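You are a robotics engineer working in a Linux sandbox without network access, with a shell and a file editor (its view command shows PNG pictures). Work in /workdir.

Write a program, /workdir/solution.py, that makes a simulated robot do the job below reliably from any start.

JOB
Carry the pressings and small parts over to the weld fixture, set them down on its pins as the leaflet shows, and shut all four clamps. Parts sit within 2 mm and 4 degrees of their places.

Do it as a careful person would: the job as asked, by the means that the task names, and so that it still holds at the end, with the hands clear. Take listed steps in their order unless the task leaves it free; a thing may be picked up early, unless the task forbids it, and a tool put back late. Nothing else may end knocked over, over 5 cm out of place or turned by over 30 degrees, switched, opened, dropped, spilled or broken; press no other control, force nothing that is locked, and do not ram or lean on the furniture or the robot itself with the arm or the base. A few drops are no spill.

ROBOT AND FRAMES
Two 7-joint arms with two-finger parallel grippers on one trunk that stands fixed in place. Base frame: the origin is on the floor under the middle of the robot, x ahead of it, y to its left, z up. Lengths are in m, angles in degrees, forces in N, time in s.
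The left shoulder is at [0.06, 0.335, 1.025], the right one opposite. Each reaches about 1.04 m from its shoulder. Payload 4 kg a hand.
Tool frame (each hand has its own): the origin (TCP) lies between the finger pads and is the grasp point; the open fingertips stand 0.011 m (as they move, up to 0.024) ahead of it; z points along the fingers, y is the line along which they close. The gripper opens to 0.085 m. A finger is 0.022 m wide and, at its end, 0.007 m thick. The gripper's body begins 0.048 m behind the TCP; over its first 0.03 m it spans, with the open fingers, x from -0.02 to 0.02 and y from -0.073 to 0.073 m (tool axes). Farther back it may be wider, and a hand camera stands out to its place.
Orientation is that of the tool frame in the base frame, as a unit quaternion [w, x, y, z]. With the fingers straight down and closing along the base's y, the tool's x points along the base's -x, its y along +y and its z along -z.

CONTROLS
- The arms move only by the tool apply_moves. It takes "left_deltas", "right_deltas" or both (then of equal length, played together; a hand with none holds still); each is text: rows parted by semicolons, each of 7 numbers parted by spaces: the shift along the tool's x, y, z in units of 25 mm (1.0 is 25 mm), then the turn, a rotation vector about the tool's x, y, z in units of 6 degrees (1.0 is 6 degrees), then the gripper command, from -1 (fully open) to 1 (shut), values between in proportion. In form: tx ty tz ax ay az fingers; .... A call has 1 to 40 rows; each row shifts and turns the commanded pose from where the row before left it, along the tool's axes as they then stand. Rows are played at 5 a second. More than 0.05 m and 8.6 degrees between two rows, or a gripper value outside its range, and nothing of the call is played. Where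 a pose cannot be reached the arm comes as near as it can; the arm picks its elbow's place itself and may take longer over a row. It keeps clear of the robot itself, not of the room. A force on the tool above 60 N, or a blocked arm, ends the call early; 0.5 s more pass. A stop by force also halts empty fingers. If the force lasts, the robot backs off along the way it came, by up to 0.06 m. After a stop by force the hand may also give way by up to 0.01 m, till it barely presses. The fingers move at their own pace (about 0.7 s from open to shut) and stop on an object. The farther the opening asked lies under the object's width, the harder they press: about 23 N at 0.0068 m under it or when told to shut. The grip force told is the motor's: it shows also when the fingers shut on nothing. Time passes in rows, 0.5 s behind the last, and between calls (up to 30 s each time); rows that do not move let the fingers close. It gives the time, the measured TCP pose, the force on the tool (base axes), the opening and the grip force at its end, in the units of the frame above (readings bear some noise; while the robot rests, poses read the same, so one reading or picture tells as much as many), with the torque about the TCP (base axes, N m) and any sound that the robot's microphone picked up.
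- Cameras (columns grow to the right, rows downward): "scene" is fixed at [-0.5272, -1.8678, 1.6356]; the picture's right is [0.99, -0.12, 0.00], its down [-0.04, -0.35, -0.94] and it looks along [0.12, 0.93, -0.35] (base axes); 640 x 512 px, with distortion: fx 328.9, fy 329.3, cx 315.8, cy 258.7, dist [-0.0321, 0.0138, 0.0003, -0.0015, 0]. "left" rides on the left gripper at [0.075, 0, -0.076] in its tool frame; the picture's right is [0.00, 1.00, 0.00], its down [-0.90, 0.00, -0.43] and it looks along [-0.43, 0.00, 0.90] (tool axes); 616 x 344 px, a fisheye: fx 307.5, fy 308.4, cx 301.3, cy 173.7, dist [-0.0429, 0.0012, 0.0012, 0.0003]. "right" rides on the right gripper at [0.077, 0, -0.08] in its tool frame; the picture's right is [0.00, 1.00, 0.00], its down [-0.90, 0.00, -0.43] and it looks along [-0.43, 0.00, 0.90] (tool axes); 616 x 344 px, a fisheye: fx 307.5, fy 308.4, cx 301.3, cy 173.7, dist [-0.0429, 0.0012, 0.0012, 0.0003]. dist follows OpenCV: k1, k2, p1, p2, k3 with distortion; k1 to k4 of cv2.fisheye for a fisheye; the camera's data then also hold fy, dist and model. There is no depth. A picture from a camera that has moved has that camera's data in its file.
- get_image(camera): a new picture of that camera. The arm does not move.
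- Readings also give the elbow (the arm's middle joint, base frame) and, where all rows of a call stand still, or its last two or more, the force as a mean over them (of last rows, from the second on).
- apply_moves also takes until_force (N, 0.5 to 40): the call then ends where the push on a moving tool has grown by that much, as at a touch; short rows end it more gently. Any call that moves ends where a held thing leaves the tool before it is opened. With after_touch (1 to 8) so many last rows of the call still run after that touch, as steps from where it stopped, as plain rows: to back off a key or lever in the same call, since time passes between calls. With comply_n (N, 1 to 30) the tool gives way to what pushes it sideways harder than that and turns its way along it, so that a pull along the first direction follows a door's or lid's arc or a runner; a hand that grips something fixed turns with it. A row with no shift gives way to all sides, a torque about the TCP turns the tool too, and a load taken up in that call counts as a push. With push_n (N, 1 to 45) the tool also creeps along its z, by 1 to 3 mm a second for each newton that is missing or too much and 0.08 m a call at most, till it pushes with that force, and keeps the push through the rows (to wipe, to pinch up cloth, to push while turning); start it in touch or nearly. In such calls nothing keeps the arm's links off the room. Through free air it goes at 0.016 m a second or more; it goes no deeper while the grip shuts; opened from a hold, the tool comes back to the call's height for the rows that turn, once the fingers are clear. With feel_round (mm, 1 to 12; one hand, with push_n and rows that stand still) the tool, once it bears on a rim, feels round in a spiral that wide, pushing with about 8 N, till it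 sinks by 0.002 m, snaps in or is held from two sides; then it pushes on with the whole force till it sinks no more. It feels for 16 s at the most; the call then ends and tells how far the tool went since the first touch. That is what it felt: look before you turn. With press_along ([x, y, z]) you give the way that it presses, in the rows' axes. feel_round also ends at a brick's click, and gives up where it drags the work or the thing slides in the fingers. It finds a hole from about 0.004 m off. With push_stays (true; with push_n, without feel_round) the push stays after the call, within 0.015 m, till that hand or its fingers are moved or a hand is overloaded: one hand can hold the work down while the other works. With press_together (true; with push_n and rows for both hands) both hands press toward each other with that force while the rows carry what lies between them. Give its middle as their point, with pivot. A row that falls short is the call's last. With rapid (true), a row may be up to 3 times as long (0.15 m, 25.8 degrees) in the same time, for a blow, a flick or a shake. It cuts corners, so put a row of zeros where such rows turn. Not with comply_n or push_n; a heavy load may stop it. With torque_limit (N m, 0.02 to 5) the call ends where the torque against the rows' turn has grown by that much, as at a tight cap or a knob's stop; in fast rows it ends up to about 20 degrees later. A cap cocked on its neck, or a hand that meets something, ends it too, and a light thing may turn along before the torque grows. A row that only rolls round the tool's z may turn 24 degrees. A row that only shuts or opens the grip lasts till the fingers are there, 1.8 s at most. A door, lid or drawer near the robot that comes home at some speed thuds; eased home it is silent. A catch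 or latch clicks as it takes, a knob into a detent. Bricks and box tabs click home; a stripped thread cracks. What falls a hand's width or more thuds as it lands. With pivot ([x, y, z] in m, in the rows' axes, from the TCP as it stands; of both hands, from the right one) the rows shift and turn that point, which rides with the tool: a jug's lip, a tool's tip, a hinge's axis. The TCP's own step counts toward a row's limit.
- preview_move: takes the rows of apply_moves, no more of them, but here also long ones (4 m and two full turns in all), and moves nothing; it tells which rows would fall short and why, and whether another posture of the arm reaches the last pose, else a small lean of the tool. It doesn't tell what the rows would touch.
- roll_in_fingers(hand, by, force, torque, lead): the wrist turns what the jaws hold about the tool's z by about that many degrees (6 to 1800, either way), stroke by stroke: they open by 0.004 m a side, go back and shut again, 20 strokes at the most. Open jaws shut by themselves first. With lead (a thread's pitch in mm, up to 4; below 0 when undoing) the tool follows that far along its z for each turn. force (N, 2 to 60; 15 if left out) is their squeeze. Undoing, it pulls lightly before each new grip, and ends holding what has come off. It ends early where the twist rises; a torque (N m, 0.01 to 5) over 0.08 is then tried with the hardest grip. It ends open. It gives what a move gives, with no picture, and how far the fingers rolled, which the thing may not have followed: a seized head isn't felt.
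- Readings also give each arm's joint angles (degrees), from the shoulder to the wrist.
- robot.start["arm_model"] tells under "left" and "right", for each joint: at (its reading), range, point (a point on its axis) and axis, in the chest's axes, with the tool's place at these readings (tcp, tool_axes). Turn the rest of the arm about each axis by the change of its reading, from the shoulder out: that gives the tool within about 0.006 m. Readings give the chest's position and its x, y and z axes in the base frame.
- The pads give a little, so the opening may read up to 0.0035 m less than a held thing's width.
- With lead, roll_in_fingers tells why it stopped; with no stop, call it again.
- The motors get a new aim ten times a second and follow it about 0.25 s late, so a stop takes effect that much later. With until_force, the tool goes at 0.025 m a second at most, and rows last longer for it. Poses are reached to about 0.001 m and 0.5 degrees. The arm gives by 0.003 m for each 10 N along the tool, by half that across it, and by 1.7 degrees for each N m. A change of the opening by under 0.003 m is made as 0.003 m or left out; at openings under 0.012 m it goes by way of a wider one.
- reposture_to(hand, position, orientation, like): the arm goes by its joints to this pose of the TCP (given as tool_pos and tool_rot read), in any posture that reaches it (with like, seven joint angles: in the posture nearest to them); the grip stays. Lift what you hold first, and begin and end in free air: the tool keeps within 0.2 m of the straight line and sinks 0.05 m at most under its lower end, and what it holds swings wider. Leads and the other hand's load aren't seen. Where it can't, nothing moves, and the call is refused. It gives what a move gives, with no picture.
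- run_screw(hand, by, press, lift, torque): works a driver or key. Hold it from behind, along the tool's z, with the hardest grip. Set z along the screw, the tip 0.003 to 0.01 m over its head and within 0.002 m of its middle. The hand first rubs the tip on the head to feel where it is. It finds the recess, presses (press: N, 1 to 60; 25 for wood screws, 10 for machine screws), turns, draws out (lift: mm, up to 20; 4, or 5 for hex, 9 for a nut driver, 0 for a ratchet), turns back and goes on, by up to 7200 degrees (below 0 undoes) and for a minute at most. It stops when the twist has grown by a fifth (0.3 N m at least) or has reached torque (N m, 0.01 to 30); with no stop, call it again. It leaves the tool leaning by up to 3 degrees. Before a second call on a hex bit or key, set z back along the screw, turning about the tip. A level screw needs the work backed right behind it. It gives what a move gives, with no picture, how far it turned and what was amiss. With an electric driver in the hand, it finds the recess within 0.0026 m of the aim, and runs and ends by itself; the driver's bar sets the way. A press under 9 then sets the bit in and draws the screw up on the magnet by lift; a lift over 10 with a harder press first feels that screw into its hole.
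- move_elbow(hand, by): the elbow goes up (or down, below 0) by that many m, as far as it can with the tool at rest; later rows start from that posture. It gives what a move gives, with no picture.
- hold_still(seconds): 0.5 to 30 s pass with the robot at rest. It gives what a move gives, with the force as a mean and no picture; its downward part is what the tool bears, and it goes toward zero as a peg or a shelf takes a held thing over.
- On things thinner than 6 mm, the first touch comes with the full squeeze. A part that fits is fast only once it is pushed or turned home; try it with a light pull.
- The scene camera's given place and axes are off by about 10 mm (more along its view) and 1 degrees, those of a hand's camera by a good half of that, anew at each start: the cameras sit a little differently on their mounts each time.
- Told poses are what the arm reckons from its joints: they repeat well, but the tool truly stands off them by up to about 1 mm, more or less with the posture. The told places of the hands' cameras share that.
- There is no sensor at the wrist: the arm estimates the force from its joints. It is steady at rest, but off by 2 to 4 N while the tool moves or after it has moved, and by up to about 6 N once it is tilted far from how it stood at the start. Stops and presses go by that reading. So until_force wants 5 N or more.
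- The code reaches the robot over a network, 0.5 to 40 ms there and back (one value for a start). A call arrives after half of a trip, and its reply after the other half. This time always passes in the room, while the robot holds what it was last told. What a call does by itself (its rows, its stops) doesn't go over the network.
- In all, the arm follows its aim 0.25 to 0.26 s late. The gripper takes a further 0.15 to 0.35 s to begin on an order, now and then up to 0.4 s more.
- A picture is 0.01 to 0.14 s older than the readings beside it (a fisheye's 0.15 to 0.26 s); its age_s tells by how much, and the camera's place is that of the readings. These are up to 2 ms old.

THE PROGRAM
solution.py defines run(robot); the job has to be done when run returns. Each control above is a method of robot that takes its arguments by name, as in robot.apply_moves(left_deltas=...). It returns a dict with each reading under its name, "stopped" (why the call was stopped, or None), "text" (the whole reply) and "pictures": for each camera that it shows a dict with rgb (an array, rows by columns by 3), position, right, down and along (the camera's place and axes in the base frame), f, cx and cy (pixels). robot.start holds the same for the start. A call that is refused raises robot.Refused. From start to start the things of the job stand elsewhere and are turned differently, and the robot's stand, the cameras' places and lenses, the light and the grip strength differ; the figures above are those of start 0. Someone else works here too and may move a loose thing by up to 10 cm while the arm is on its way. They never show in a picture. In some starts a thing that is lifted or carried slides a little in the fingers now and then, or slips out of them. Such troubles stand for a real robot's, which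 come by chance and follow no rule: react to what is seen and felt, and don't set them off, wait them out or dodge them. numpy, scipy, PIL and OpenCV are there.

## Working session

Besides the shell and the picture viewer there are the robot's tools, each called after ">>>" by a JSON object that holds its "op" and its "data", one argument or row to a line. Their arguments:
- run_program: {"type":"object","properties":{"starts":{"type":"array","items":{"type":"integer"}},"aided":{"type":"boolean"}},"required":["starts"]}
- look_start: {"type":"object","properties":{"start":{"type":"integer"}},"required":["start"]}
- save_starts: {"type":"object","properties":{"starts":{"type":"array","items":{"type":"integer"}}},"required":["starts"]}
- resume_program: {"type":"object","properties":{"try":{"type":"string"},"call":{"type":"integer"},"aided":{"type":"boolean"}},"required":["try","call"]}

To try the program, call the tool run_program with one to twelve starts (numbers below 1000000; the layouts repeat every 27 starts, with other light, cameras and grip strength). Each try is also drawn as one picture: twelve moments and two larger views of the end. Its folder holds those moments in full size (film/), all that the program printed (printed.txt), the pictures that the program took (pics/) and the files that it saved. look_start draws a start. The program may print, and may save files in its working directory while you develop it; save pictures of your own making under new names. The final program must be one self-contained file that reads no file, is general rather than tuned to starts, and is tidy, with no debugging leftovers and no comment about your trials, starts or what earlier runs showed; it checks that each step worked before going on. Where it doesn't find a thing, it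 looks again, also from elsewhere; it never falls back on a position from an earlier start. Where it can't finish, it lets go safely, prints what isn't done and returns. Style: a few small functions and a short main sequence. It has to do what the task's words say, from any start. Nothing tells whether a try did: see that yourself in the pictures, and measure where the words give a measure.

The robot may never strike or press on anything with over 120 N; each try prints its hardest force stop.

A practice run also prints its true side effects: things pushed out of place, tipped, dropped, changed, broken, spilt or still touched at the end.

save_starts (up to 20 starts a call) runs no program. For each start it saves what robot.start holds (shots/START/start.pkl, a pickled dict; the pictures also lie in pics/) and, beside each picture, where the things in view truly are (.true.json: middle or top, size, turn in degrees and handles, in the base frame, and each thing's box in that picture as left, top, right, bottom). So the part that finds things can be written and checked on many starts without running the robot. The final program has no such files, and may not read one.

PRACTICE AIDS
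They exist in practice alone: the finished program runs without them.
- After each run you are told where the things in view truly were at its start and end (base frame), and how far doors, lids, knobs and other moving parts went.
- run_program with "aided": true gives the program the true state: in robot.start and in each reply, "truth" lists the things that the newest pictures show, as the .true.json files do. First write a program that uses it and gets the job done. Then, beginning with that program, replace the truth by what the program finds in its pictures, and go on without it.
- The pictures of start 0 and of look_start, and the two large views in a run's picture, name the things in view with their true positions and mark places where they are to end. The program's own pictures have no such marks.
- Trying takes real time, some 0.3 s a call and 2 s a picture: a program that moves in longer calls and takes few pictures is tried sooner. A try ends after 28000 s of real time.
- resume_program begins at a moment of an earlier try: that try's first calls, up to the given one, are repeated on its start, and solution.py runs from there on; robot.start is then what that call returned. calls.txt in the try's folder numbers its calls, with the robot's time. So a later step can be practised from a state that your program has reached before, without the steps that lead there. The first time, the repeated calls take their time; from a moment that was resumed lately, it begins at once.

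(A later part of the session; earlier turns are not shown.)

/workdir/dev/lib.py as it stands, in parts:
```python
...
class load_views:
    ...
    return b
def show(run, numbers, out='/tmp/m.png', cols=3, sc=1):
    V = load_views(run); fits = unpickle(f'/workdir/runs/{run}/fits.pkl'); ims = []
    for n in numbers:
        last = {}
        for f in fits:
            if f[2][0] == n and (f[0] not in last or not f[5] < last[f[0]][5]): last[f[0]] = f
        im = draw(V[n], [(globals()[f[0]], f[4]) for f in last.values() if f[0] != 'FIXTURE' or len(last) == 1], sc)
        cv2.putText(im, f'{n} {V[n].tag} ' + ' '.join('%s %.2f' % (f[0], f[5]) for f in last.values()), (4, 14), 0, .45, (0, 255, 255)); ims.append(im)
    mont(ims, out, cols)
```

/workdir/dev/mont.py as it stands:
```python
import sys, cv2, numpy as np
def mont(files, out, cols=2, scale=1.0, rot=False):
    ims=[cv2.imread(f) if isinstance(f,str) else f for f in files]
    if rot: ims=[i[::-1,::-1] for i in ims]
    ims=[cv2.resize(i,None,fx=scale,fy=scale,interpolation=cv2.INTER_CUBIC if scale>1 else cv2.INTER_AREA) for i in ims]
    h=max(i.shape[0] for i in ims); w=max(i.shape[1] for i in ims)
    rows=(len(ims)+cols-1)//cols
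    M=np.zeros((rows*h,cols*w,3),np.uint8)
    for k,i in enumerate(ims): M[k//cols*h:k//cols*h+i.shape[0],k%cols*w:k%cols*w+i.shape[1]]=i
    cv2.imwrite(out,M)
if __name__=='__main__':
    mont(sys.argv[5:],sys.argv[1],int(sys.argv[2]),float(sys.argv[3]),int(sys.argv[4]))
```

```bash
cd /workdir; cat src/60_bench.py; cat dev/dbg.py; cat dev/story.py; cat dev/mk.sh
```

```text
# ---------------------------------------------------------------- what stands on the bench

SPOTS = [(-130, 430), (50, 450), (60, 230), (-130, 220), (-130, 0), (-130, -220), (60, -230), (50, -450), (-130, -430)]
SLANTS = (55, 50), (0, 0), (55, -50), (55, 0), (45, 85), (45, -85), (25, 0), (35, 40), (35, -40)
FAINT, LIKELY, FOUND, SURE = .32, .41, .44, .56
Sighting = namedtuple('Sighting', 'merit pose lie')


class Unfinished(Exception):
    pass


class Part:
    def __init__(self, kind):
        self.kind, self.lie, self.pose, self.seat, self.last_seen = kind, kind.lies[0], None, None, None
        self.tried, self.misses = [], []

    def is_upright(self):
        return self.lie is self.kind.lies[0]

    def lose(self):
        if self.pose is not None:
            self.pose, self.last_seen = None, self.pose[:3, 3]

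    def doubt(self, arm, hold):
        """A cost for a hold like one that has not brought this part to its seat."""
        return sum(5 / (1 + strides(hold.pose, plan.hold.pose, 10) / 2) for plan in self.tried if plan.arm is arm)

    def miss(self):
        """Notes that the part could not be taken where and as it seemed to lie."""
        self.misses.append((self.pose, self.lie))

    def misses_near(self, pose):
        return [lie for place, lie in self.misses if np.linalg.norm((place - pose)[:3, 3]) < 10]

    def sighting(self, merit, pose):
        """Where lies look alike, upright is the likeliest. A place and a lie that have led to nothing count for less."""
        trust = .75 ** sum(1 + (lie is self.lie) for lie in self.misses_near(pose))
        return Sighting(trust * (merit + .02 * self.is_upright()) + (1 - trust) * (FAINT - .02), pose, self.lie)


def ranked(sightings, least):
    return sorted((seen for seen in sightings if seen.merit > least), key=lambda seen: -seen.merit)


def levelled(pose):
    """A pose that lies about level on the bench or on a rack, made exactly so."""
    for z in (BENCH, BENCH + RACK_TOP):
        if tilt_of(pose) < 2 and abs(pose[2, 3] - z) < 4:
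            return shift(*pose[:2, 3], z) @ turn(z=heading(pose[:3, 0]))
    return pose


def guesses(ground, lie, rest, count):
    """The best (score, pose) of a part that rests in some way, turned about the upright."""
    yaws = np.arange(0, lie.period, min(15, 600 / lie.shape.size))
    return [(score, pose @ rest) for score, pose in ground.search(edge_template(lie.shape, rest), yaws, count, 15)]


def paint_search(views, frame, half, yaws):
    return Ground(views, warm_patches, frame, half, 3, 270).search(paint_template, yaws, 1, 0)[0]


class Bench:
    """The fixture, its levers and the parts as last seen, and the arms that work on them."""

    def __init__(self, robot):
        readings = dict(robot.start)
        self.all_arms = [Arm(robot, name, readings) for name in ('left', 'right')]
        self.arms, self.fixture = self.all_arms, None
        self.parts = [Part(kind) for kind in KINDS for _ in kind.seats]
        self.levers = dict.fromkeys(CLAMPS, LEVER_OPEN)

    def things(self, *without):
        """(shape, pose) of all that is known, but for some parts, levers or shapes."""
        things = [(FIXTURE, FIXTURE, self.fixture), (RACKS, RACKS, self.fixture)]
        things += [(clamp, LEVER, self.fixture @ lever_pose(clamp, angle)) for clamp, angle in self.levers.items()]
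        things += [(part, part.lie.shape, part.pose) for part in self.parts if part.pose is not None]
        return [(shape, pose) for key, shape, pose in things if key not in without]

    def room(self, without):
        """The leaflet leans back from a line behind the plate, or behind the part that is to be taken."""
        foot = 110.
        if without in self.parts:
            foot = max(foot, put(inv(self.fixture) @ without.pose, without.lie.shape.corners)[:, 0].max() + 10)
        return Room(self.things(without), self.fixture, foot)

    def use(self, arm):
        """Parks all arms but one, or all for None."""
        for other in self.all_arms:
            if not other.parked and (other is not arm or arm.is_wound_up()):
                other.park()
        if arm is not None and arm.parked:
            arm.unpark()

    def spots(self):
        return [put(self.fixture, (x, y, 10)) for x, y in SPOTS]

    def nearest_arm(self, point):
        return min(self.arms, key=lambda arm: np.linalg.norm(point - arm.shoulder))

    def look_at(self, point, distance=290, arm=None, **how):
        """A list of one view of a point, or of none if it is out of reach."""
        arm = arm or self.nearest_arm(point)
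        pose = arm.viewpoint(point, distance, **how)
        if pose is None:
            return []
        self.use(arm)
        arm.asked = 85.
        arm.sweep(pose)
        return [arm.look()]

    def calibrate(self, arm, first):
        """Solves the fixture's pose together with the mount of an arm's camera. Gives the views."""
        views = []
        for swings in ((0, -40, 40), (-20, 20), (-55, 55)):
            for swing in swings:
                views += self.look_at(put(self.fixture, (0, 0, 40)), 280, arm, swing=swing, roll=.9 * swing, best_tilt=35)
            arm.mount[:] = 0
            pose = paint_search(views, self.fixture, (60, 60), np.arange(-8, 8.1, 1))[1]
            for seen, reaches in ((views, (14, 12, 10, 8, 6, 5, 4, 3)), (views + [first], (6, 4, 3, 2, 2))):
                pose, agreed = fit(FIXTURE, pose, seen, (8, 8, 0, 0, 0, 2), self.things(FIXTURE), reaches,
                                   mount_slack=(6, 6, 10, .7, .7, .7))
            if agreed > .45:
                for _ in range(2):
                    fit(OPEN_PADS, shift(), [view.of_hand() for view in views], (0,) * 6, mount_slack=(20, 20, 30, 0, 0, 0))
                    pose = fit(FIXTURE, pose, views, (8, 8, 2, 0, 0, 2), self.things(FIXTURE), mount_slack=(0, 0, 0, .7, .7, .7))[0]
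                self.fixture = pose
                return views
        raise Unfinished('the fixture was not found')

    def explore(self):
        """Finds the fixture, calibrates the hand cameras on it and looks for the parts."""
        first = {arm: arm.look() for arm in self.arms}
        self.fixture = paint_search(list(first.values()), shift(550, 0, BENCH), (450, 850), np.arange(-90, 91, 2.5))[1]
        self.use(None)
        self.arms = [arm for arm in self.arms if any(self.nearest_arm(spot) is arm for spot in self.spots())]
        views = []
        for arm in self.arms[::-1]:
            views += self.calibrate(arm, first[arm])
            views += [view for spot in self.spots()[::-arm.side] if self.nearest_arm(spot) is arm for view in self.look_at(spot)]
        ground = self.ground(views)
        for part in self.parts:
            part.pose = next((seen.pose for seen in ranked(self.match(ground, part, part.lie), FOUND)), None)

    def refit(self, part, pose, views, slack):
        """A part's pose and agreement from the views that show it best."""
        shape, covers = part.lie.shape, self.things(part)
        points = put(pose, shape.skin[::len(shape.skin) // 150])
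        shown = [view.shows(points, covers) for view in views]
        worth = np.array([len(k) ** 2 / np.linalg.norm(view.pose[:3, 3] - pose[:3, 3]) ** 3 * (len(k) > len(points) / 5)
                          for view, k in zip(views, shown)])
        if not worth.any():
            return pose, np.nan
        first = worth.argmax()
        best = [k for k in np.argsort(-worth) if views[k].mount is views[first].mount and worth[k] > worth[first] / 4][:3]
        pose, agreed = fit(shape, pose, [views[k] for k in best], slack, covers)
        if len(best) > 1:
            each = [fit(shape, pose, [views[k]], (1, 1, 0, 0, 0, 0), covers, (3, 2)) for k in best]
            each = [agreed - .15 * max(0, np.linalg.norm(own - pose) - 1.2) for own, agreed in each]
            agreed = np.average(np.nan_to_num(each), weights=worth[best])
        colours = views[first].sample(views[first].project(points[shown[first]])[None])
        warm_or_glaring = np.maximum(warmth(colours), colours[..., 0] > 240).mean() > .12
        return pose, agreed - .3 * (part.kind.warm and not warm_or_glaring)

    def under(self, points):
        """Which points lie in or under something known, the levers aside."""
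        return hidden(points, points[0] + (0, 0, 5000), self.things(*CLAMPS))

    def could_lie(self, part, pose):
        """Whether there is room for a part at a pose, clear of the leaflet, and something to bear it if it is level."""
        points, skin = put(pose, part.lie.shape.points), put(pose, part.lie.shape.skin[::7])
        x, y, _ = put(inv(self.fixture), points.mean(0))
        crowded = x > 175 and abs(y) < 200 or self.under(points + (0, 0, 3)).mean() > .3 or any(
            np.linalg.norm(put(other.pose, other.lie.shape.points).mean(0) - points.mean(0)) < 14
            for other in self.parts if other.pose is not None and (other.seat is None or other.kind is part.kind))
        return not crowded and (pose[2, 3] < BENCH + 5 or tilt_of(pose) > 5 or (self.under(skin - (0, 0, 4)) > self.under(skin)).any())

    def ground(self, views, near=None):
        """The edges in the views that nothing known accounts for, all over the bench or near a Sighting."""
        views = [view.without(self.things()) for view in views]
        if near is None:
            return Ground(views, edge_directions, self.fixture @ shift(x=-20), (220, 580), 2, 170)
        return Ground(views, edge_directions, shift(*near.pose[:2, 3], BENCH), [max(30, near.lie.shape.size // 3)] * 2, 2, 170)

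    def match(self, ground, part, lie):
        """The Sightings of a part in a lie."""
        sightings, best, part.lie = [], FAINT, lie
        for rest in part.kind.rests:
            slack = (5, 5, 8, 5, 5, 5) if part.kind.rests is ON_RACK else (5, 5, min(1, rest[2, 3]), 0, 0, 5)
            for score, guess in guesses(ground, lie, rest, 3 if lie.shape.size > 100 else 14):
                if score > best - .2 and self.could_lie(part, guess):
                    for mistaken in (0, 90)[:1 + (40 < lie.shape.size < 60)]:
                        pose, agreed = self.refit(part, guess @ turn(z=mistaken), ground.views, slack)
                        sightings.append(part.sighting((score + agreed) / 2, levelled(pose)))
                        best = max(best, sightings[-1].merit)
            if best > SURE:
                break
        return sightings

    def match_leaning(self, ground, part, lie):
        """The Sightings of a part in a lie with one edge on the bench and the other propped up on something."""
        sightings, part.lie, room = [], lie, self.room(None)
        rests = [lie.shape.resting(turn(*put(turn(z=a), (tilt, 0, 0)))) for tilt in (18, 36) for a in range(0, 360, 45)]
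        for score, pose in sorted((guesses(ground, lie, rest, 1)[0] for rest in rests), key=lambda guess: -guess[0])[:5]:
            for _ in range(2):
                pose, agreed = self.refit(part, pose, ground.views, (5, 5, 5, 8, 8, 8))
            propped = abs(lie.shape.foot(pose)[2] - BENCH) < 5 and room.tree.query(put(pose, lie.shape.skin))[0].min() < 3
            if propped and 8 < tilt_of(pose) < 45 and self.could_lie(part, pose):
                sightings.append(part.sighting((score + agreed) / 2 - .05, pose))
        return sightings

    def search(self, ground, part):
        """The Sightings of a part in any lie, the best first."""
        return ranked((seen for lie in part.kind.lies for seen in self.match(ground, part, lie)), FAINT)

    def inspect(self, part, seen):
        """The Sightings of a part about where it was seen, from close by and from the three sides that show most of it."""
        points, views = put(seen.pose, seen.lie.shape.skin[::25]), []
        arm, room = self.nearest_arm(points.mean(0)), self.room(None)
        ways = [way for slant in SLANTS for way in close_looks(room, arm, points, *slant)[:1]]
        ways.sort(key=lambda way: round(3 * hidden(points, (way[1] @ CAMERA)[:3, 3], self.things()).mean()))
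        for high, pose in ways[:3]:
            self.use(arm)
            arm.asked = 85.
            views += [arm.look()] if arm.sweep(high) and arm.go(pose) else []
            arm.climb([high])
        ground = self.ground(views, seen)
        found = self.search(ground, part)
        if seen.lie.shape.size > 40 and not ranked(found, SURE):
            found += [leaning for lie in part.kind.lies for leaning in self.match_leaning(ground, part, lie)]
        return found

    def seek(self, part, least=FAINT):
        """Looks for a part where it was last, then all over the bench, then from other sides. True if it is found."""
        rounds = [(max(least, enough), [(spot, swing) for spot in self.spots()]) for enough, swing in ((LIKELY, 0), (LIKELY, 45), (0, -45))]
        if part.last_seen is not None:
            rounds.insert(0, (SURE, [(np.r_[part.last_seen[:2], BENCH + 10], swing) for swing in (-40, 40)]))
        views, inspected, found = [], [], []
        for count, (enough, looks) in enumerate(rounds, 1):
            views += [view for spot, swing in looks for view in self.look_at(spot, swing=swing, best_tilt=25 + abs(swing) // 4)]
            for seen in self.search(self.ground(views), part):
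                place = seen.pose[:3, 3]
                if len(inspected) < 2 * count and not ranked(found, SURE) and all(np.linalg.norm(place - p) > 25 for p in inspected):
                    inspected.append(place)
                    found += self.inspect(part, seen)
            if ranked(found, enough):
                _, part.pose, part.lie = ranked(found, enough)[0]
                return True
        return False

    def seat_under(self, part):
        """The number of the seat on which a loose part happens to sit as it should, or None."""
        for seat, place in enumerate(part.kind.seats):
            miss = between(self.fixture @ place, part.pose)
            askew = abs(wrap(miss[5], part.lie.period)) * (part.lie.period > 15)
            if part.is_upright() and np.linalg.norm(miss[:3]) < 4 and askew < 3:
                return seat
        return None

    def fixture_in(self, view):
        """The fixture's pose as one view has it, which is where that hand has to go."""
        pose, agreed = fit(FIXTURE, self.fixture, [view], (2, 2, .3, .1, .1, .3), self.things(FIXTURE), (5, 3, 2, 2))
        return pose if agreed > .3 else self.fixture

    def see_lever(self, clamp, view):
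        """Measures a lever's angle as the one at which its handle covers most red and least else. False if it isn't seen."""
        hinge, angles = self.fixture_in(view) @ CLAMPS[clamp], np.arange(0, LEVER_OPEN + 1, 2.5)
        red = redness(view.smooth)
        covered = [red[view.inside(put(hinge @ turn(y=-angle), LEVER.solids[0].points)) & view.clear > 0] for angle in angles]
        best = np.argmax([(pixels - .4).sum() for pixels in covered])
        seen = len(covered[best]) > 100 and covered[best].mean() > .6
        if seen:
            self.levers[clamp] = angles[best] if angles[best] < LEVER_OPEN - 15 else LEVER_OPEN
        return seen


# ---- development tracing (not part of the final program)
import pickle as _pickle, time as _time, sys as _sys
np.set_printoptions(precision=2, suppress=True, linewidth=200, legacy='1.25')
_T0 = _time.time(); _SHOTS = []; _CLOCK = [0]; _B = []; _LOG = open('trace.txt', 'w')
def _say(*a): print('[%5.1f %4d]' % (_CLOCK[0], _time.time() - _T0), *a, file=_LOG, flush=True)
def _who(n=2):
    f = _sys._getframe(n); out = []
    while f and len(out) < 2:
        if not f.f_code.co_name.startswith(('_', '<')) and f.f_code.co_name not in ('go', 'feel', 'play', 'ranked'): out.append(f.f_code.co_name)
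        f = f.f_back
    return '<'.join(out)
def _loc(p):
    if not _B or _B[0].fixture is None: return p[:3, 3].round(1)
    q = inv(_B[0].fixture) @ p; return '%s yaw %.1f tilt %.1f' % (q[:3, 3].round(1), heading(q[:3, 0]), tilt_of(q))
_init = Bench.__init__
def _binit(self, robot): _init(self, robot); _B[:] = [self]
Bench.__init__ = _binit
_NOW = [None]; _K = {'black cross member': 'cross member', 'black floor pressing': 'floor pressing', 'coppered weld nut': 'weld nut', 'gold crush tube': 'crush tube', 'silver reinforcement channel': 'channel', 'silver seat bracket': 'seat bracket'}
def _true(t):
    if not t or _NOW[0] is None: return ''
    t = t['things'] if isinstance(t, dict) else t
    return 'TRUE ' + '; '.join('%s yaw %s tilt %s' % (put(inv(_B[0].fixture), np.array(x['centre']) * 1000).round(1), x.get('yaw'), x.get('tilt')) for x in t if _K.get(x['name']) == _NOW[0])
def _look(self):
    self.readings.update(self.robot.hold_still(seconds=.5))
    self.aim = self.tool; _r = self.robot.get_image(camera=self.name)
    pic = dict(_r['pictures'][self.name]); pic['truth'] = _r.get('truth'); v = View(pic, self.mount, self.tool, self.opening)
    pic['cam'] = self.name; pic['tag'] = _who(); pic['mount'] = self.mount.copy()
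    pic['read'] = {k: x for k, x in self.readings.items() if k not in ('pictures', 'text', 'truth', 'arm_model')}
    if _B: pic['state'] = dict(fixture=_B[0].fixture, levers=dict(_B[0].levers), parts=[(p.kind.name, p.pose, p.seat) for p in _B[0].parts], lies=[[l is p.lie for l in p.kind.lies].index(True) for p in _B[0].parts])
    pic['rgb'] = cv2.imencode('.png', pic['rgb'])[1]
    v.number = len(_SHOTS); _SHOTS.append(0)
    with open('shots.pkl', 'ab') as f: _pickle.dump(pic, f)
    _say('look #%d' % v.number, self.name, pic['tag'], _true(pic['truth'])); return v
Arm.look = _look
_play = Arm.play
def _dplay(self, poses, **o):
    ok = _play(self, poses, **o); _CLOCK[0] = self.readings['clock']
    _say('  move', _who(), len(poses), o or '', '' if ok else 'FAIL %s' % (str(self.readings['stopped'])[:90] if self.readings['stopped'] else 'REACH'), 'err', between(poses[-1], self.tool).round(1), 'F', self.read('contact_force'), 'w %.1f' % self.opening, 'at', put(inv(_B[0].fixture), self.tool[:3, 3]).round() if _B[0].fixture is not None else '', 'q', self.read('joint angles').round().astype(int),
         'SOUND ' + str(self.readings.get('sound')) if self.readings.get('sound') else '')
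    return ok
Arm.play = _dplay
_rep = Arm.reposture
def _drep(self, pose):
    ok = _rep(self, pose); _CLOCK[0] = self.readings['clock']; _say('  reposture', self.name, _who(), ok, self.read('joint angles').round().astype(int)); return ok
Arm.reposture = _drep
_fit = fit; _FITS = open('fits.pkl', 'wb')
_NAMES = {id(globals()[n]): n for n in ('OPEN_PADS', 'FIXTURE', 'LEVER', 'FLOOR', 'CHANNEL', 'TUBE', 'CROSS', 'BRACKET', 'NUT')}
for _k in KINDS:
    for _n, _l in enumerate(_k.lies[1:]): _NAMES[id(_l.shape)] = _NAMES[id(_k.lies[0].shape)] + str(_n + 1); globals()[_NAMES[id(_l.shape)]] = _l.shape
def fit(shape, pose, views, *a, **k):
    out, q = _fit(shape, pose, views, *a, **k); who = _who()
    if 'match' not in who:
        _say('    fit', _NAMES[id(shape)], who, 'q %.2f' % q, 'moved', between(pose, out).round(1), _loc(out), views[0].mount if 'mount_slack' in k else '')
        _pickle.dump((_NAMES[id(shape)], who, [v.number for v in views], pose, out, q), _FITS); _FITS.flush()
    return out, q
_match = Bench.match
def _dmatch(self, ground, part, lie):
    out = _match(self, ground, part, lie); _NOW[0] = part.kind.name if 'explore' not in _who() else None
    seen = (ranked(out, FAINT) or [None])[0]
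    if seen or 'explore' in _who():
        _say('  match', _who(), _NAMES[id(lie.shape)], *(('%.2f' % seen.merit, _loc(seen.pose)) if seen else ('0.00', None)))
        if seen: _pickle.dump((_NAMES[id(lie.shape)], 'match', [ground.views[-1].number], seen.pose, seen.pose, seen.merit), _FITS); _FITS.flush()
    return out
Bench.match = _dmatch
_seek = Bench.seek
def _dseek(self, part, *a):
    _NOW[0] = part.kind.name; _say('SEEK', part.kind.name); ok = _seek(self, part, *a)
    _say('SOUGHT', part.kind.name, ok, *((_NAMES[id(part.lie.shape)], _loc(part.pose)) if ok else ())); return ok
Bench.seek = _dseek
_lever = Bench.see_lever
def _dlever(self, clamp, view):
    ok = _lever(self, clamp, view); _say('  lever', clamp, ok, '%.1f' % self.levers[clamp]); return ok
Bench.see_lever = _dlever
_hand = see_in_hand
def see_in_hand(part, plan, view):
    held = _hand(part, plan, view); _say('  in hand', _loc(view.tool @ held), 'slid', between(inv(plan.lift[0]) @ plan.start, held).round(1))
    _pickle.dump((_NAMES[id(part.lie.shape)], 'held', [view.number], view.tool @ inv(plan.lift[0]) @ plan.start, view.tool @ held, 2), _FITS); _FITS.flush(); return held
_plan = plan_move
def plan_move(room, arms, part, holds, goals):
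    c, p = _plan(room, arms, part, holds, goals); _NOW[0] = part.kind.name
    _say('PLAN', _NAMES[id(part.lie.shape)], _loc(part.pose), 'cost %.1f' % c, *(() if p is None else (p.arm.name, 'w', p.hold.width, 'tilt %.0f' % (180 - tilt_of(p.hold.pose)), 'twist %.0f %.0f' % (p.arm.twist(p.lift[0]), p.arm.twist(p.lower[0])),
         'to', _loc(p.lower[0] @ inv(p.hold.pose)), 'out', (p.approach[1] - p.approach[0])[:3, 3].round(), (p.lift[1] - p.lift[0])[:3, 3].round())))
    return c, p
_pdrag = plan_drag
def plan_drag(room, arms, part):
    p = _pdrag(room, arms, part); _say('DRAGPLAN', _NAMES[id(part.lie.shape)], _loc(part.pose), *(() if p is None else (p[0].name, _loc(p[1][0]), p[2].round())))
    return p
_skim = skim
def skim(room, part, plan):
    way = _skim(room, part, plan); held = inv(plan.lift[0]) @ plan.start
    _say('  skim', ' '.join('%.0f,%.0f:%.0f' % tuple(part.lie.shape.foot(inv(_B[0].fixture) @ p @ held)) for p in way)); return way
_setc = set_clamp
def set_clamp(bench, clamp, angle):
    _say('CLAMP', clamp, bench.levers[clamp], '->', angle); return _setc(bench, clamp, angle)
_print = print
def print(*a, **k):
    if 'file' not in k: _print('>>>', *a, file=_LOG, flush=True)
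    _print(*a, **k)
"""one line for each try at a part"""
import sys,re,subprocess
def story(run):
    txt=subprocess.run(['/workdir/dev/brief.sh',run],capture_output=True,text=True).stdout.split('\n'); out=[]; true=''; cur=''; name=''
    for l in txt:
        if 'TRUE' in l:
            t=[x for x in l.split('TRUE')[1].split(';') if x.strip() and float(re.search(r'(\S+)\]',x)[1])<45]
            true=';'.join(re.sub(r'\.\d','',x).replace(' yaw ',' y').replace(' tilt ',' t').strip() for x in t) or true
        if 'look #' in l: n=re.search(r'#(\d+)',l)[1]
        if ' PLAN ' in l:
            m=re.search(r'PLAN (\S+) \[(\S+) (\S+) .*?yaw (\S+) .*cost (\S+)(?: (\w)\w+ w (\S+) tilt (\S+) .*to \[(\S+) (\S+) (\S+)\])?',l)
            s='%s %.0f,%.0f y%.0f c%s'%(m[1],float(m[2]),float(m[3]),float(m[4]),m[5])+(' %s w%s t%s>%.0f,%.0f'%(m[6],m[7],m[8],float(m[9]),float(m[10])) if m[6] else '')
            cur+=('\n%s '%l.split()[0] if not cur.endswith('|') else '')+s+'|'
        elif 'grip<pick_up' in l or 'grip<take' in l: cur+=' W'+re.search(r' w (\S+)',l)[1]
        elif 'FAIL' in l: cur+=' FAIL:'+l.split()[2].split('<')[0]+':'+('touch' if 'TOUCH' in l else 'left' if 'left the tool' in l else 'reach' if 'REACH' in l else 'other')
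        elif 'DRAGPLAN' in l: cur+=' FAIL:'+l.split(None,1)[1]
        elif ' CLAMP ' in l and '-> 95' in l: cur+=' FAIL:'+l.split(None,1)[1]
        elif 'DROP' in l: cur+=' DROP '+l.split()[-1]
        elif 'SOUGHT' in l:
            m=re.search(r'True (\S+) \[(\S+) (\S+) .*yaw (\S+)',l); cur+=' => #%s '%n+('%s %.0f,%.0f y%.0f'%(m[1],float(m[2]),float(m[3]),float(m[4])) if m else 'NOT FOUND')+' (%s) TRUE %s'%(' '.join(ms[-4:]),true); true=''
        elif 'SEEK' in l: ms=[]; true=''
        elif 'match search<inspect' in l: ms.append(re.sub(r'[A-Z]','',l.split()[3])+':'+l.split()[4][1:])
        elif '>>>' in l: cur+=' '+l[:60]
    lines=[x for x in cur.split('\n') if '=>' in x or 'FAIL' in x or '>>>' in x or 'ALL' in sys.argv]
    print('==',run); print('\n'.join(lines))
for r in sys.argv[1:]:
    if r!='ALL': story(r)
#!/bin/bash
# mk.sh piece... : builds solution.py from src and the given dev pieces
cd /workdir; cat src/*.py "$@" > solution.py; python3 -m py_compile solution.py; date +%T
```

```bash
cd /workdir; ls runs/027_start198; grep -n "PLAN CROSS" -A32 runs/027_start198/trace.txt | cut -c1-260 | head -70
```

```text
calls.txt
film
film.png
fits.pkl
pics
printed.txt
shots.pkl
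solution.py
trace.txt
222:[232.2  480] PLAN CROSS [  -1.2 -385.9   23.2] yaw 90.1 tilt 0.0 cost 6.4 right w 44 tilt 10 twist 7 68 to [ 0.  0. 44.] yaw -0.0 tilt 0.0 out [0. 0. 0.] [0. 0. 0.]
223-[242.2  492]   move sweep<park 42   err [-2.5 -1.   1.  -0.5  0.3 -0.1] F [-1.6 -0.9 -1.2] w 31.7 at [-439.  558.  317.] q [-32 -15  10 120   2  55  -1] 
224-[243.8  493]   reposture left park<use True [-52 -14  -5 120  -4  55   6]
225-[246.2  496]   reposture right unpark<use True [ 0 17  1 88 -1 65  1]
226-[248.4  498]   move sweep<close_in 8   err [-0.2  0.9 -0.2  0.2 -0.1 -0. ] F [-0.4  0.5  0.3] w 85.3 at [  -1. -387.  205.] q [-7 45  2 58 -3 67  9] 
227-[248.4  503] look #37 right close_in<carry 
228-[248.4  503]     fit CROSS refit<measure q 0.61 moved [ 0.1 -0.5  0.   0.   0.  -0.1] [  -1.6 -386.    23.2] yaw -90.0 tilt 0.0 
229-[250.8  505]   move close_in<carry 4   err [ 0.9  0.9 -0.3 -0.4 -0.1  0.3] F [-0.3 -0.8 -0.5] w 60.3 at [  -1. -387.  104.] q [-6 50  2 66 -3 53  9] 
230-[250.8  509] look #38 right close_in<carry 
231-[250.8  509]     fit CROSS refit<measure q 0.64 moved [ 0.1  1.   0.   0.   0.  -0.2] [  -0.6 -386.1   23.2] yaw -90.2 tilt 0.0 
232-[250.8  509]   skim -1,-386:65 -1,-362:65 -1,-338:105 -1,-314:113 -1,-290:120 -1,-266:168 -1,-242:168 -1,-218:168 -1,-194:168 -1,-170:168 -1,-146:167 -0,-121:167 -0,-97:167 -0,-73:167 -0,-49:167 -0,-24:167 -0,0:166
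233-[254.7  512]   move pick_up<carry 10 {'until_force': 10}  err [-0.3 -0.2  0.   0.1 -0.2  0.1] F [ 1.3 -0.2  0.6] w 60.1 at [  -1. -386.   59.] q [-7 54  2 68 -4 48  9] 
234-[256.5  517]   move grip<pick_up 1   err [-0.8 -0.3 -0.1  0.1 -0.   0.1] F [ 0.5  0.4 -1.4] w 43.7 at [  -1. -386.   59.] q [-7 54  2 69 -4 48  9] 
235-[258.8  520]   move pick_up<carry 9 {'until_force': 20}  err [ 0.2  0.  -0.2  0.1 -0.   0.1] F [ 0.  -0.6 -5.6] w 43.2 at [  -0. -386.  104.] q [-7 50  2 66 -3 53  9] 
236-[263.1  528]   move sweep<carry 19   err [-3.   3.5 -9.9 -1.4 -0.3  0.3] F [ 2.5 -6.1  2.5] w 42.4 at [  0.  -5. 214.] q [ 18  60 -18  26   9  85  64] 
237-[263.1  536] look #39 right lower<install 
238-[263.1  536]     fit CROSS see_in_hand<see_in_hand q 0.13 moved [-1.2 -0.  -1.1 -0.3  0.   0. ] [  2.5  -5.  177.4] yaw -0.6 tilt 5.3 
239-[263.1  536]     fit CROSS see_in_hand<see_in_hand q 0.17 moved [-0.7 -0.3 -0.7 -0.1  0.   0. ] [  3.4  -5.3 173. ] yaw -0.6 tilt 5.3 
240-[263.1  536]     fit CROSS see_in_hand<see_in_hand q 0.08 moved [-0.6  0.  -0.8 -0.1  0.  -0. ] [  3.1  -1.9 177.7] yaw -0.6 tilt 9.3 
241-[263.1  536]     fit CROSS see_in_hand<see_in_hand q 0.15 moved [-0.2 -0.6  0.2 -0.1 -0.   0. ] [  3.2  -8.4 179.5] yaw -0.6 tilt 9.9 
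242-[263.1  536]     fit CROSS see_in_hand<see_in_hand q 0.13 moved [-1.3  0.  -1.  -0.6  0.   0. ] [  2.4   1.2 177.6] yaw -0.6 tilt 16.1 
243-[263.1  536]     fit CROSS see_in_hand<see_in_hand q 0.11 moved [ 0.3 -0.3 -0.1 -0.3 -0.  -0. ] [  3.6 -10.9 180.3] yaw -0.6 tilt 17.3 
244-[263.1  536]     fit CROSS see_in_hand<see_in_hand q 0.22 moved [-0.1 -0.2 -0.4 -0.3  0.   0. ] [  4.4  -5.3 168.3] yaw -0.6 tilt 5.3 
245-[263.1  536]     fit CROSS see_in_hand<see_in_hand q 0.16 moved [-0.7 -0.5 -0.7 -0.4 -0.   0. ] [  5.2  -5.5 178.2] yaw -0.6 tilt 11.3 
246-[263.1  536]     fit CROSS see_in_hand<see_in_hand q 0.08 moved [-0.8 -0.1 -1.1 -0.4 -0.  -0. ] [  0.5  -5.  177.5] yaw -0.7 tilt 0.9 
247-[263.1  536]   in hand [  3.5  -5.  178.7] yaw -0.6 tilt 5.3 slid [ 0. -0. -0.  0. -0.  0.]
248-[263.1  536]     fit FIXTURE fixture_in<lower q 0.60 moved [-0.7 -2.6 -0.4 -0.1 -0.1  0. ] [-0.7 -2.6 -0.4] yaw 0.0 tilt 0.1 
249-[266.2  543]   move lower<install 3  FAIL stopped in row 3 (right hand): the held thing left the tool; the commanded pose is now the err [ 3.4 -6.2 10.1  1.3  0.1 -0.7] F [-0.7 -0.9 -1.4] w 0.0 at [ -8.   3. 136.] q [ 18  67 -19  26   8  84  65] 
250-[267.6  545]   move climb<put_back 3   err [ 0.1  0.1  0.  -0.  -0.   0.1] F [ 1.  -0.2 -1.1] w 0.0 at [ -8.   3. 205.] q [ 21  70 -18   6   8 100  66] 
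251-[267.6  545] SEEK cross member
252-[272.3  551]   move sweep<look_at 19   err [ 0.7 -0.4 -0.9 -0.1  0.1 -0. ] F [1.3 0.4 0.7] w 85.3 at [-71.  19. 189.] q [ 58  44  30  78  11  40 -61] 
253-[272.3  556] look #40 right look_at<seek 
254-[277.4  561]   move sweep<look_at 17   err [-0.4  0.2 -0.2 -0.1  0.4  0.1] F [-0.1 -1.6 -1.2] w 85.3 at [-34. -57. 188.] q [-14  51 -47  76  11  40  47] 
```

```bash
cd /workdir; cat dev/lib.py | head -80; cat dev/t30.py
```

```text
"""loads the src pieces into one namespace, for offline work"""
import glob, pickle, json, sys, os
sys.path.insert(0,'/workdir/dev')
from mont import mont
for f in sorted(glob.glob('/workdir/src/*.py')): exec(compile(open(f).read(), f, 'exec'))
def tool_of(read, h):
    T = shift(*np.array(read[h + '_tool_pos']) * 1000); q = read[h + '_tool_rot']
    T[:3, :3] = Rotation.from_quat([*q[1:], q[0]]).as_matrix(); return T
def unpickle(path):
    out = []
    with open(path, 'rb') as f:
        while True:
            try: x = pickle.load(f)
            except EOFError: return out
            out += x if isinstance(x, list) else [x]
class load_views:
    def __init__(s, run, mounts=None):
        s.shots = unpickle(f'/workdir/runs/{run}/shots.pkl'); s.mounts = mounts or {p['cam']: p['mount'] for p in s.shots}
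    def __len__(s): return len(s.shots)
    def __getitem__(s, n):
        if isinstance(n, slice): return [s[k] for k in range(len(s))[n]]
        p = dict(s.shots[n])
        if p['rgb'].ndim < 3: p['rgb'] = cv2.imdecode(p['rgb'], 1)
        v = View(p, s.mounts[p['cam']], tool_of(p['read'], p['cam']), p['read'][p['cam'] + '_width'] * 1000)
        v.truth = p.get('truth'); v.cam = p['cam']; v.tag = p['tag']; v.read = p['read']; v.state = p.get('state'); v.number = n; return v
def draw(view, items, sc=2, crop=None, covers=(), size=None):
    im = cv2.resize(np.ascontiguousarray(view.rgb[..., ::-1]), None, fx=sc, fy=sc, interpolation=cv2.INTER_CUBIC)
    for k, (shape, pose) in enumerate(items):
        i = shape.outline(put(inv(pose), view.pose[:3, 3])); P = put(pose, shape.points[i])
        if len(P): P = P[view.shows(P, covers)]
        for u in (view.project(P) + .5) * sc - .5:
            cv2.circle(im, tuple((u * 16).astype(int)), 14, [(0, 255, 0), (255, 0, 255), (255, 255, 0)][k % 3], -1, cv2.LINE_AA, 4)
    if crop is not None:
        u, v = ((view.project(np.array(crop[0], float)) + .5) * sc).astype(int); s = int(crop[1] * sc)
        u = np.clip(u, 0, im.shape[1]); v = np.clip(v, 0, im.shape[0])
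        im = np.pad(im, ((s, s), (s, s), (0, 0)))[v:v + 2 * s, u:u + 2 * s]
    return im

def truth(s):
    th = {}
    for f in glob.glob(f'/workdir/shots/{s % 27}/pics/*.true.json'):
        for t in json.load(open(f))['things']: th[(t['name'], tuple(t['centre']))] = t
    L = {t['name']: np.array(t['pivot']) * 1000 for t in th.values() if 'lever' in t['name']}
    a, b = L['left front clamp lever'], L['right front clamp lever']
    yaw = round((heading(a - b) - 90) / 45) * 45
    F = shift(*((a + b) / 2)[:2], 740) @ turn(z=yaw) @ shift(x=79)
    parts = []
    for t in th.values():
        k = {'black cross member': 'cross member', 'black floor pressing': 'floor pressing', 'coppered weld nut': 'weld nut', 'gold crush tube': 'crush tube', 'silver reinforcement channel': 'channel', 'silver seat bracket': 'seat bracket'}.get(t['name'])
        if k: parts.append((k, shift(*np.array(t['centre']) * 1000) @ turn(z=t['yaw'] + 90) @ shift(x=-6.1 * (k == 'floor pressing'), z=-t['size'][2] * 500)))
    return F, parts
def start_views(s):
    d = pickle.load(open(f'/workdir/shots/{s}/start.pkl', 'rb'))
    return [View(d['pictures'][h], np.zeros(6), tool_of(d, h), 85.) for h in ('left', 'right')]
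import time
np.set_printoptions(precision=2, suppress=True, linewidth=200)
def calibrated(run, s):
    mounts={'left':np.zeros(6),'right':np.zeros(6)}
    V=load_views(run,mounts); FT,parts=truth(s); Fs=[]
    for h in ('left','right'):
        W=[v for v in V if v.cam==h and v.tag=='cal']
        if not W: continue
        F0=Ground(W,warm_patches,FT,(40,40),2,270).search(paint_template,np.arange(-5,5.1,1),1,40)[0][1]
        T,q=fit(FIXTURE,F0,W,[8,8,0,0,0,2],reaches=(14,12,10,8,6,5,4,3,2,2),mount_slack=[6,6,10,.7,.7,.7]); Fs.append(T)
    return V,Fs[0],parts
def ortho(V,F,half=(350,650),cell=1.,z=0,x0=50):
    g=np.stack(np.meshgrid(np.arange(half[0],-half[0],-cell)+x0,np.arange(half[1],-half[1],-cell),indexing='ij'),-1)
    P=put(F,np.dstack([g,np.full(g.shape[:2],z)])); best=np.zeros(g.shape[:2]); im=np.zeros(g.shape[:2]+(3,),np.uint8)
    for v in V:
        px=v.project(P); s=v.pose[:3,3]-P; w=(s[...,2]/(s**2).sum(2))*v.sample(px,v.clear); m=w>best; best[m]=w[m]; im[m]=v.sample(px,v.rgb)[m][:,::-1]
    for x in range(-300,401,100): cv2.putText(im,f'-{x}-',(int(half[1]/cell),int((half[0]+x0-x)/cell)+4),0,.4,(0,0,255))
    for y in range(-600,601,100): cv2.putText(im,f'|{y}',(int((half[1]-y)/cell),int((half[0]+x0-150)/cell)),0,.4,(255,0,0))
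    return im

class FakeRobot:
    start = pickle.load(open('/workdir/shots/0/start.pkl', 'rb'))
def bench_at(view):
    b = Bench(FakeRobot); st = view.state; b.fixture = st['fixture']; b.levers = dict(st['levers'])
    for p, (n, pose, seat) in zip(b.parts, st['parts']): p.pose, p.seat = pose, seat
    for p, k in zip(b.parts, st.get('lies', [])): p.lie = p.kind.lies[k]
"""first in-hand measurement of every carry"""
import re,glob,sys,numpy as np
rows=[]
for f in sorted(glob.glob('/workdir/runs/0*/trace.txt')):
    run=f.split('/')[-2]
    if run[:3] not in sys.argv[2:]: continue
    cur=None; L=open(f).read().split('\n'); troubled=any('left the tool' in l for l in L)
    for l in L:
        m=re.search(r'PLAN (\w+) .* cost \S+ (\w+) w (\S+) tilt (\S+) twist (\S+) (\S+)',l)
        if m: cur=dict(run=run,name=m[1],arm=m[2][0],w=m[3],t=m[4],tw=(m[5],m[6]),troubled=troubled,q=[]); rows.append(cur)
        elif cur is not None and 'slid' not in cur:
            if 'move sweep<carry' in l: cur['err']=re.search(r'err (\[.*?\]) F (\[.*?\]) w (\S+)',l).groups()
            if 'see_in_hand q' in l: cur['q'].append(float(re.search(r' q (\S+)',l)[1]))
            if 'in hand' in l: cur['slid']=np.array(re.search(r'slid \[(.*)\]',l)[1].split(),float)
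for r in rows:
    if 'slid' in r and eval(sys.argv[1],dict(r,s=r['slid'],np=np,qm=np.nanmax(r['q']))): print(r['run'],r['name'],r['arm'],r['w'],r['t'],*r['tw'],'T' if r['troubled'] else '-','q%.2f'%np.nanmax(r['q']),r['slid'],r['err'][1],r['err'][2])
```

```bash
cd /workdir; cat > dev/t31.py <<'EOF'
import sys; sys.path.insert(0,'dev')
from lib import *
ims=[]
for run,ns in [a.split(':') for a in sys.argv[1:]]:
    V=load_views(run)
    for n in ns.split(','):
        im=np.ascontiguousarray(V[int(n)].rgb[...,::-1]); g=np.clip(255*(im/255.)**.7,0,255).astype(np.uint8)
        cv2.putText(g,run[-3:]+' #'+n,(5,20),0,.6,(0,255,255),2); ims.append(g)
while len(ims)%2: ims.append(ims[-1]*0)
cv2.imwrite('/tmp/m.png',np.vstack([np.hstack(ims[k:k+2]) for k in range(0,len(ims),2)]))
EOF
grep -n "lower<install" runs/027_start208/trace.txt | grep look | cut -c1-100 | head -20; grep -n "PLAN CROSS" runs/027_start208/trace.txt runs/027_start204/trace.txt | cut -c1-220; python3 dev/t30.py "name=='CROSS'" 024 025 026 027
```

```text
80:[119.2  257] look #19 left lower<install 
85:[122.2  264] look #20 left lower<install 
115:[152.5  315] look #24 left lower<install 
128:[154.5  321] look #25 left lower<install 
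166:[183.1  368] look #29 left lower<install 
171:[184.9  372] look #30 left lower<install 
205:[212.4  419] look #34 left lower<install 
210:[214.3  427] look #35 left lower<install 
247:[254.9  501] look #39 right lower<install 
runs/027_start208/trace.txt:228:[223.2  444] PLAN CROSS [  -3.8 -387.6   24. ] yaw 89.8 tilt 0.0 cost 6.5 right w 44 tilt 10 twist 7 68 to [ 0.  0. 44.] yaw -0.0 tilt 0.0 out [0. 0. 0.] [0. 0. 0.]
runs/027_start204/trace.txt:212:[222.9  463] PLAN CROSS [  -0.7 -386.3   24.3] yaw 89.8 tilt 0.0 cost 6.4 right w 44 tilt 10 twist 7 68 to [ 0.  0. 44.] yaw 0.0 tilt 0.0 out [0. 0. 0.] [0. 0. 0.]
runs/027_start204/trace.txt:339:[331.8  695] PLAN CROSS [   2.1 -386.6   24.3] yaw 89.2 tilt 0.0 cost 8.8 right w 44 tilt 0 twist 6 64 to [ 0.  0. 44.] yaw 0.0 tilt 3.0 out [0. 0. 0.] [0. 0. 0.]
runs/027_start204/trace.txt:447:[421.1  908] PLAN CROSS [   5.3 -383.4   24.3] yaw 89.2 tilt 0.0 cost 11.7 right w 44 tilt 20 twist 6 72 to [ 0.  0. 44.] yaw 0.0 tilt 0.0 out [0. 0. 0.] [0. 0. 0.]
runs/027_start204/trace.txt:500:[493.4 1018] PLAN CROSS [   5.1 -382.9   24.3] yaw 89.0 tilt 0.0 cost 15.1 right w 44 tilt 28 twist 6 76 to [ 0.  0. 44.] yaw 0.0 tilt 0.0 out [0. 0. 0.] [0. 0. 0.]
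runs/027_start204/trace.txt:659:[603.9 1211] PLAN CROSS [   5.1 -385.3   24.3] yaw 88.6 tilt 0.0 cost 17.1 right w 44 tilt 0 twist 5 64 to [ 0.  0. 44.] yaw 0.0 tilt 3.0 out [0. 0. 0.] [0. 0. 0.]
runs/027_start204/trace.txt:788:[707.2 1407] PLAN CROSS [   8.4 -381.8   24.3] yaw 88.8 tilt 0.0 cost 20.2 right w 44 tilt 36 twist 6 79 to [ 0.  0. 44.] yaw 0.0 tilt 0.0 out [0. 0. 0.] [0. 0. 0.]
runs/027_start204/trace.txt:789:[707.2 1407] PLAN CROSS [   8.4 -381.8   24.3] yaw 88.8 tilt 0.0 cost inf
024_start161 CROSS r 44 28 -4 68 - q0.52 [-0.3 -0.4 -1.1 -0.1  0.   0. ] [-1.3  1.5 -3.6] 43.6
024_start162 CROSS r 44 0 10 68 T q0.57 [ 1.   0.1  0.7 -0.1  0.  -0. ] [ 1.2  0.5 -5.1] 43.5
024_start163 CROSS r 44 20 2 68 - q0.71 [0.  0.7 0.5 0.1 0.  0. ] [-1.2  0.1 -4.5] 43.6
024_start164 CROSS r 44 10 7 68 - q0.62 [ 0.8  0.6  0.1 -0.4 -0.  -0. ] [-0.4  0.  -4.1] 43.7
024_start165 CROSS r 44 0 26 68 T q0.61 [ 0.1 -0.6 -4.2 -1.   0.   0. ] [ 0.2  0.2 -4.5] 41.9
024_start166 CROSS r 44 10 7 68 T q0.65 [ 0.4  0.9  0.6 -0.5 -0.  -0. ] [-2.   0.7 -3.1] 43.6
024_start167 CROSS r 44 10 7 68 - q0.71 [ 0.8  0.3 -0.1 -0.3 -0.   0. ] [ 0.2 -0.2 -4.8] 43.2
024_start168 CROSS r 44 0 10 68 - q0.65 [ 0.7  0.4 -5.7 -0.9  0.   0. ] [ 1.1  0.6 -4.9] 42.0
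024_start169 CROSS r 44 0 11 68 - q0.53 [ 0.6  1.1  1.4  0.2  0.  -0. ] [-0.2  0.8 -3.5] 44.0
024_start170 CROSS r 44 28 -3 68 - q0.79 [-0.  -0.9  0.4  0.1 -0.   0. ] [ 2.1 -0.3 -5.7] 43.5
024_start171 CROSS r 44 10 7 68 - q0.80 [ 0.1  0.1 -0.1 -0.4  0.  -0. ] [-0.7 -0.6 -5.2] 43.1
024_start172 CROSS r 44 0 11 68 - q0.64 [ 0.8 -0.5 -0.9 -0.5  0.   0. ] [ 1.7  1.8 -2.9] 43.2
025_start173 CROSS r 44 10 7 68 T q0.35 [-0.  0.  0. -0. -0. -0.] [-0.9  0.2 -3.8] 43.2
025_start174 CROSS r 44 10 7 68 - q0.55 [ 1.   0.4  0.4 -0.1  0.   0. ] [-1.3  1.1 -3.9] 43.6
025_start175 CROSS r 44 10 7 68 - q0.68 [ 0.4 -0.4 -0.2 -0.5  0.   0. ] [-0.6 -0.4 -4.7] 43.3
025_start176 CROSS r 44 10 7 68 - q0.72 [ 0.9 -0.1 -0.2 -0.7 -0.   0. ] [-1.5 -0.4 -5.2] 43.2
025_start177 CROSS r 44 10 7 68 - q0.58 [-1.   1.  -0.2 -0.4  0.   0. ] [-0.3  0.1 -4.7] 43.7
025_start178 CROSS r 44 0 3 63 - q0.64 [-0.2 -0.3 -0.4 -0.5  0.   0. ] [-3.4 -1.  -3.8] 43.5
025_start179 CROSS l 44 36 69 -74 - q0.63 [-0.1 -0.3  1.4  0.4  0.   0. ] [-1.4  0.1 -4. ] 44.6
025_start180 CROSS r 44 0 15 72 T q0.58 [-0.6  0.  -0.5 -0.5 -0.  -0. ] [-3.6  0.8 -3.5] 43.6
025_start181 CROSS r 44 10 7 68 - q0.52 [ 0.6 -1.2 -3.3 -2.4  0.  -0. ] [ 0.   0.4 -4.7] 42.8
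025_start182 CROSS r 44 10 7 68 T q0.59 [  0.3  -4.8  -2.5 -17.    0.    0. ] [-0.2 -0.1 -5.7] 42.9
025_start183 CROSS r 44 28 -3 68 - q0.63 [-0.1 -0.1 -1.5 -0.6  0.   0. ] [-0.5  0.7 -4.6] 43.1
025_start184 CROSS r 44 0 31 74 - q0.63 [-0.3  0.8  0.4 -0.3  0.  -0. ] [-1.5 -0.2 -4.8] 43.7
026_start185 CROSS r 44 0 15 72 - q0.48 [ 0.   0.2  0.1 -0.   0.  -0. ] [ 0.   1.1 -4.5] 43.7
026_start186 CROSS r 44 0 10 68 - q0.59 [-0.5  0.1 -6.2 -0.7  0.  -0. ] [ 0.6 -1.8 -4.8] 42.2
026_start187 CROSS r 44 10 7 68 - q0.71 [-0.4  0.5 -1.  -0.6 -0.   0. ] [ 0.1  0.1 -5.3] 43.2
026_start188 CROSS r 44 28 -4 68 - q0.73 [-0.4 -0.9 -0.2 -0.3  0.  -0. ] [-1.   1.6 -1.9] 43.3
026_start189 CROSS r 44 0 10 68 - q0.63 [-0.2  0.3  1.1 -0.3  0.   0. ] [ 0.8 -0.2 -5.4] 43.7
026_start190 CROSS r 44 20 2 68 - q0.73 [ 0.8  0.8  0.3  0.1  0.  -0. ] [-0.4 -1.5 -4.4] 43.5
026_start191 CROSS r 44 10 7 68 T q0.46 [-0.4 -1.6 -4.6 -9.2  0.   0. ] [ 1.   2.2 -5.6] 42.9
026_start192 CROSS r 44 0 26 68 - q0.67 [-0.6  0.1 -0.3 -0.3  0.   0. ] [-2.   0.9 -5.5] 43.5
026_start193 CROSS r 44 10 7 68 - q0.58 [-0.1  0.4  0.3 -0.2 -0.  -0. ] [ 0.1  1.3 -3.7] 43.6
026_start194 CROSS r 44 10 7 68 - q0.63 [ 0.6  0.8 -0.6 -1.1 -0.  -0. ] [ 0.3  0.6 -5.7] 43.7
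026_start195 CROSS r 44 0 10 68 T q0.60 [ 0.8  0.3  0.3  0.3  0.  -0. ] [ 0.8 -0.1 -3.3] 43.5
026_start196 CROSS r 44 0 10 68 - q0.69 [-0.6 -0.2 -0.5  0.   0.   0. ] [ 0.2 -0.1 -4.8] 43.2
027_start197 CROSS r 44 28 -3 68 - q0.72 [ 0.6 -0.4 -0.2  0.3 -0.   0. ] [ 0.5  2.2 -6. ] 43.6
027_start198 CROSS r 44 10 7 68 T q0.22 [ 0. -0. -0.  0. -0.  0.] [ 2.5 -6.1  2.5] 42.4
027_start199 CROSS r 44 0 11 68 - q0.62 [ 0.2  0.8  0.4  0.2 -0.   0. ] [-0.6  0.  -5.3] 43.5
027_start200 CROSS r 44 10 7 68 - q0.58 [-0.4  0.3  0.3  0.2  0.   0. ] [ 0.1 -0.3 -5.9] 43.7
027_start201 CROSS r 44 10 7 68 T q0.71 [ 0.4 -0.1  0.2 -0.1 -0.   0. ] [ 0.2  1.1 -5.5] 43.6
027_start202 CROSS r 44 10 7 68 - q0.58 [ 0.7  1.2 -0.2 -0.1 -0.   0. ] [-1.8 -0.6 -5.2] 43.5
027_start203 CROSS r 44 10 7 69 - q0.68 [ 0.3  1.2  0.1 -0.4 -0.   0. ] [ 0.2  0.7 -4.1] 43.7
027_start204 CROSS r 44 10 7 68 - q0.26 [ 0. -0.  0. -0. -0. -0.] [-0.8 -0.1 -6.1] 43.2
027_start204 CROSS r 44 0 6 64 - q0.56 [-0.1  0.4  0.4  0.1  0.   0. ] [-0.7  0.5 -5.3] 43.5
027_start204 CROSS r 44 28 6 76 - q0.75 [-0.9 -0.6 -0.2  0.1 -0.   0. ] [ 0.1  1.1 -4.4] 43.5
027_start204 CROSS r 44 0 5 64 - q0.58 [-0.1 -0.1  0.3  0.  -0.   0. ] [ 1.2  0.5 -6.2] 43.5
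027_start204 CROSS r 44 36 6 79 - q0.75 [-1.1 -0.5 -0.5 -0.4  0.  -0. ] [ 0.9 -0.4 -5.4] 43.5
027_start205 CROSS r 44 0 3 63 - q0.62 [-0.1  0.8 -0.2 -0.3  0.  -0. ] [ 1.1  0.7 -5.8] 43.2
027_start206 CROSS l 44 36 70 -74 T q0.58 [-1.5  0.5 -1.3 -0.6 -0.   0. ] [ 1.2 -1.1 -3.1] 43.7
027_start207 CROSS r 44 0 15 72 T q0.51 [ 0.6  1.   0.3  0.5  0.  -0. ] [ 1.  -0.4 -4.1] 43.7
027_start208 CROSS r 44 10 7 68 T q0.13 [ 0. -0.  0. -0. -0.  0.] [ 0.5 -8.   8.8] 42.8/workdir/dev/t30.py:16: RuntimeWarning: All-NaN axis encountered
  if 'slid' in r and eval(sys.argv[1],dict(r,s=r['slid'],np=np,qm=np.nanmax(r['q']))): print(r['run'],r['name'],r['arm'],r['w'],r['t'],*r['tw'],'T' if r['troubled'] else '-','q%.2f'%np.nanmax(r['q']),r['slid'],r['err'][1],r['err'][2])
```

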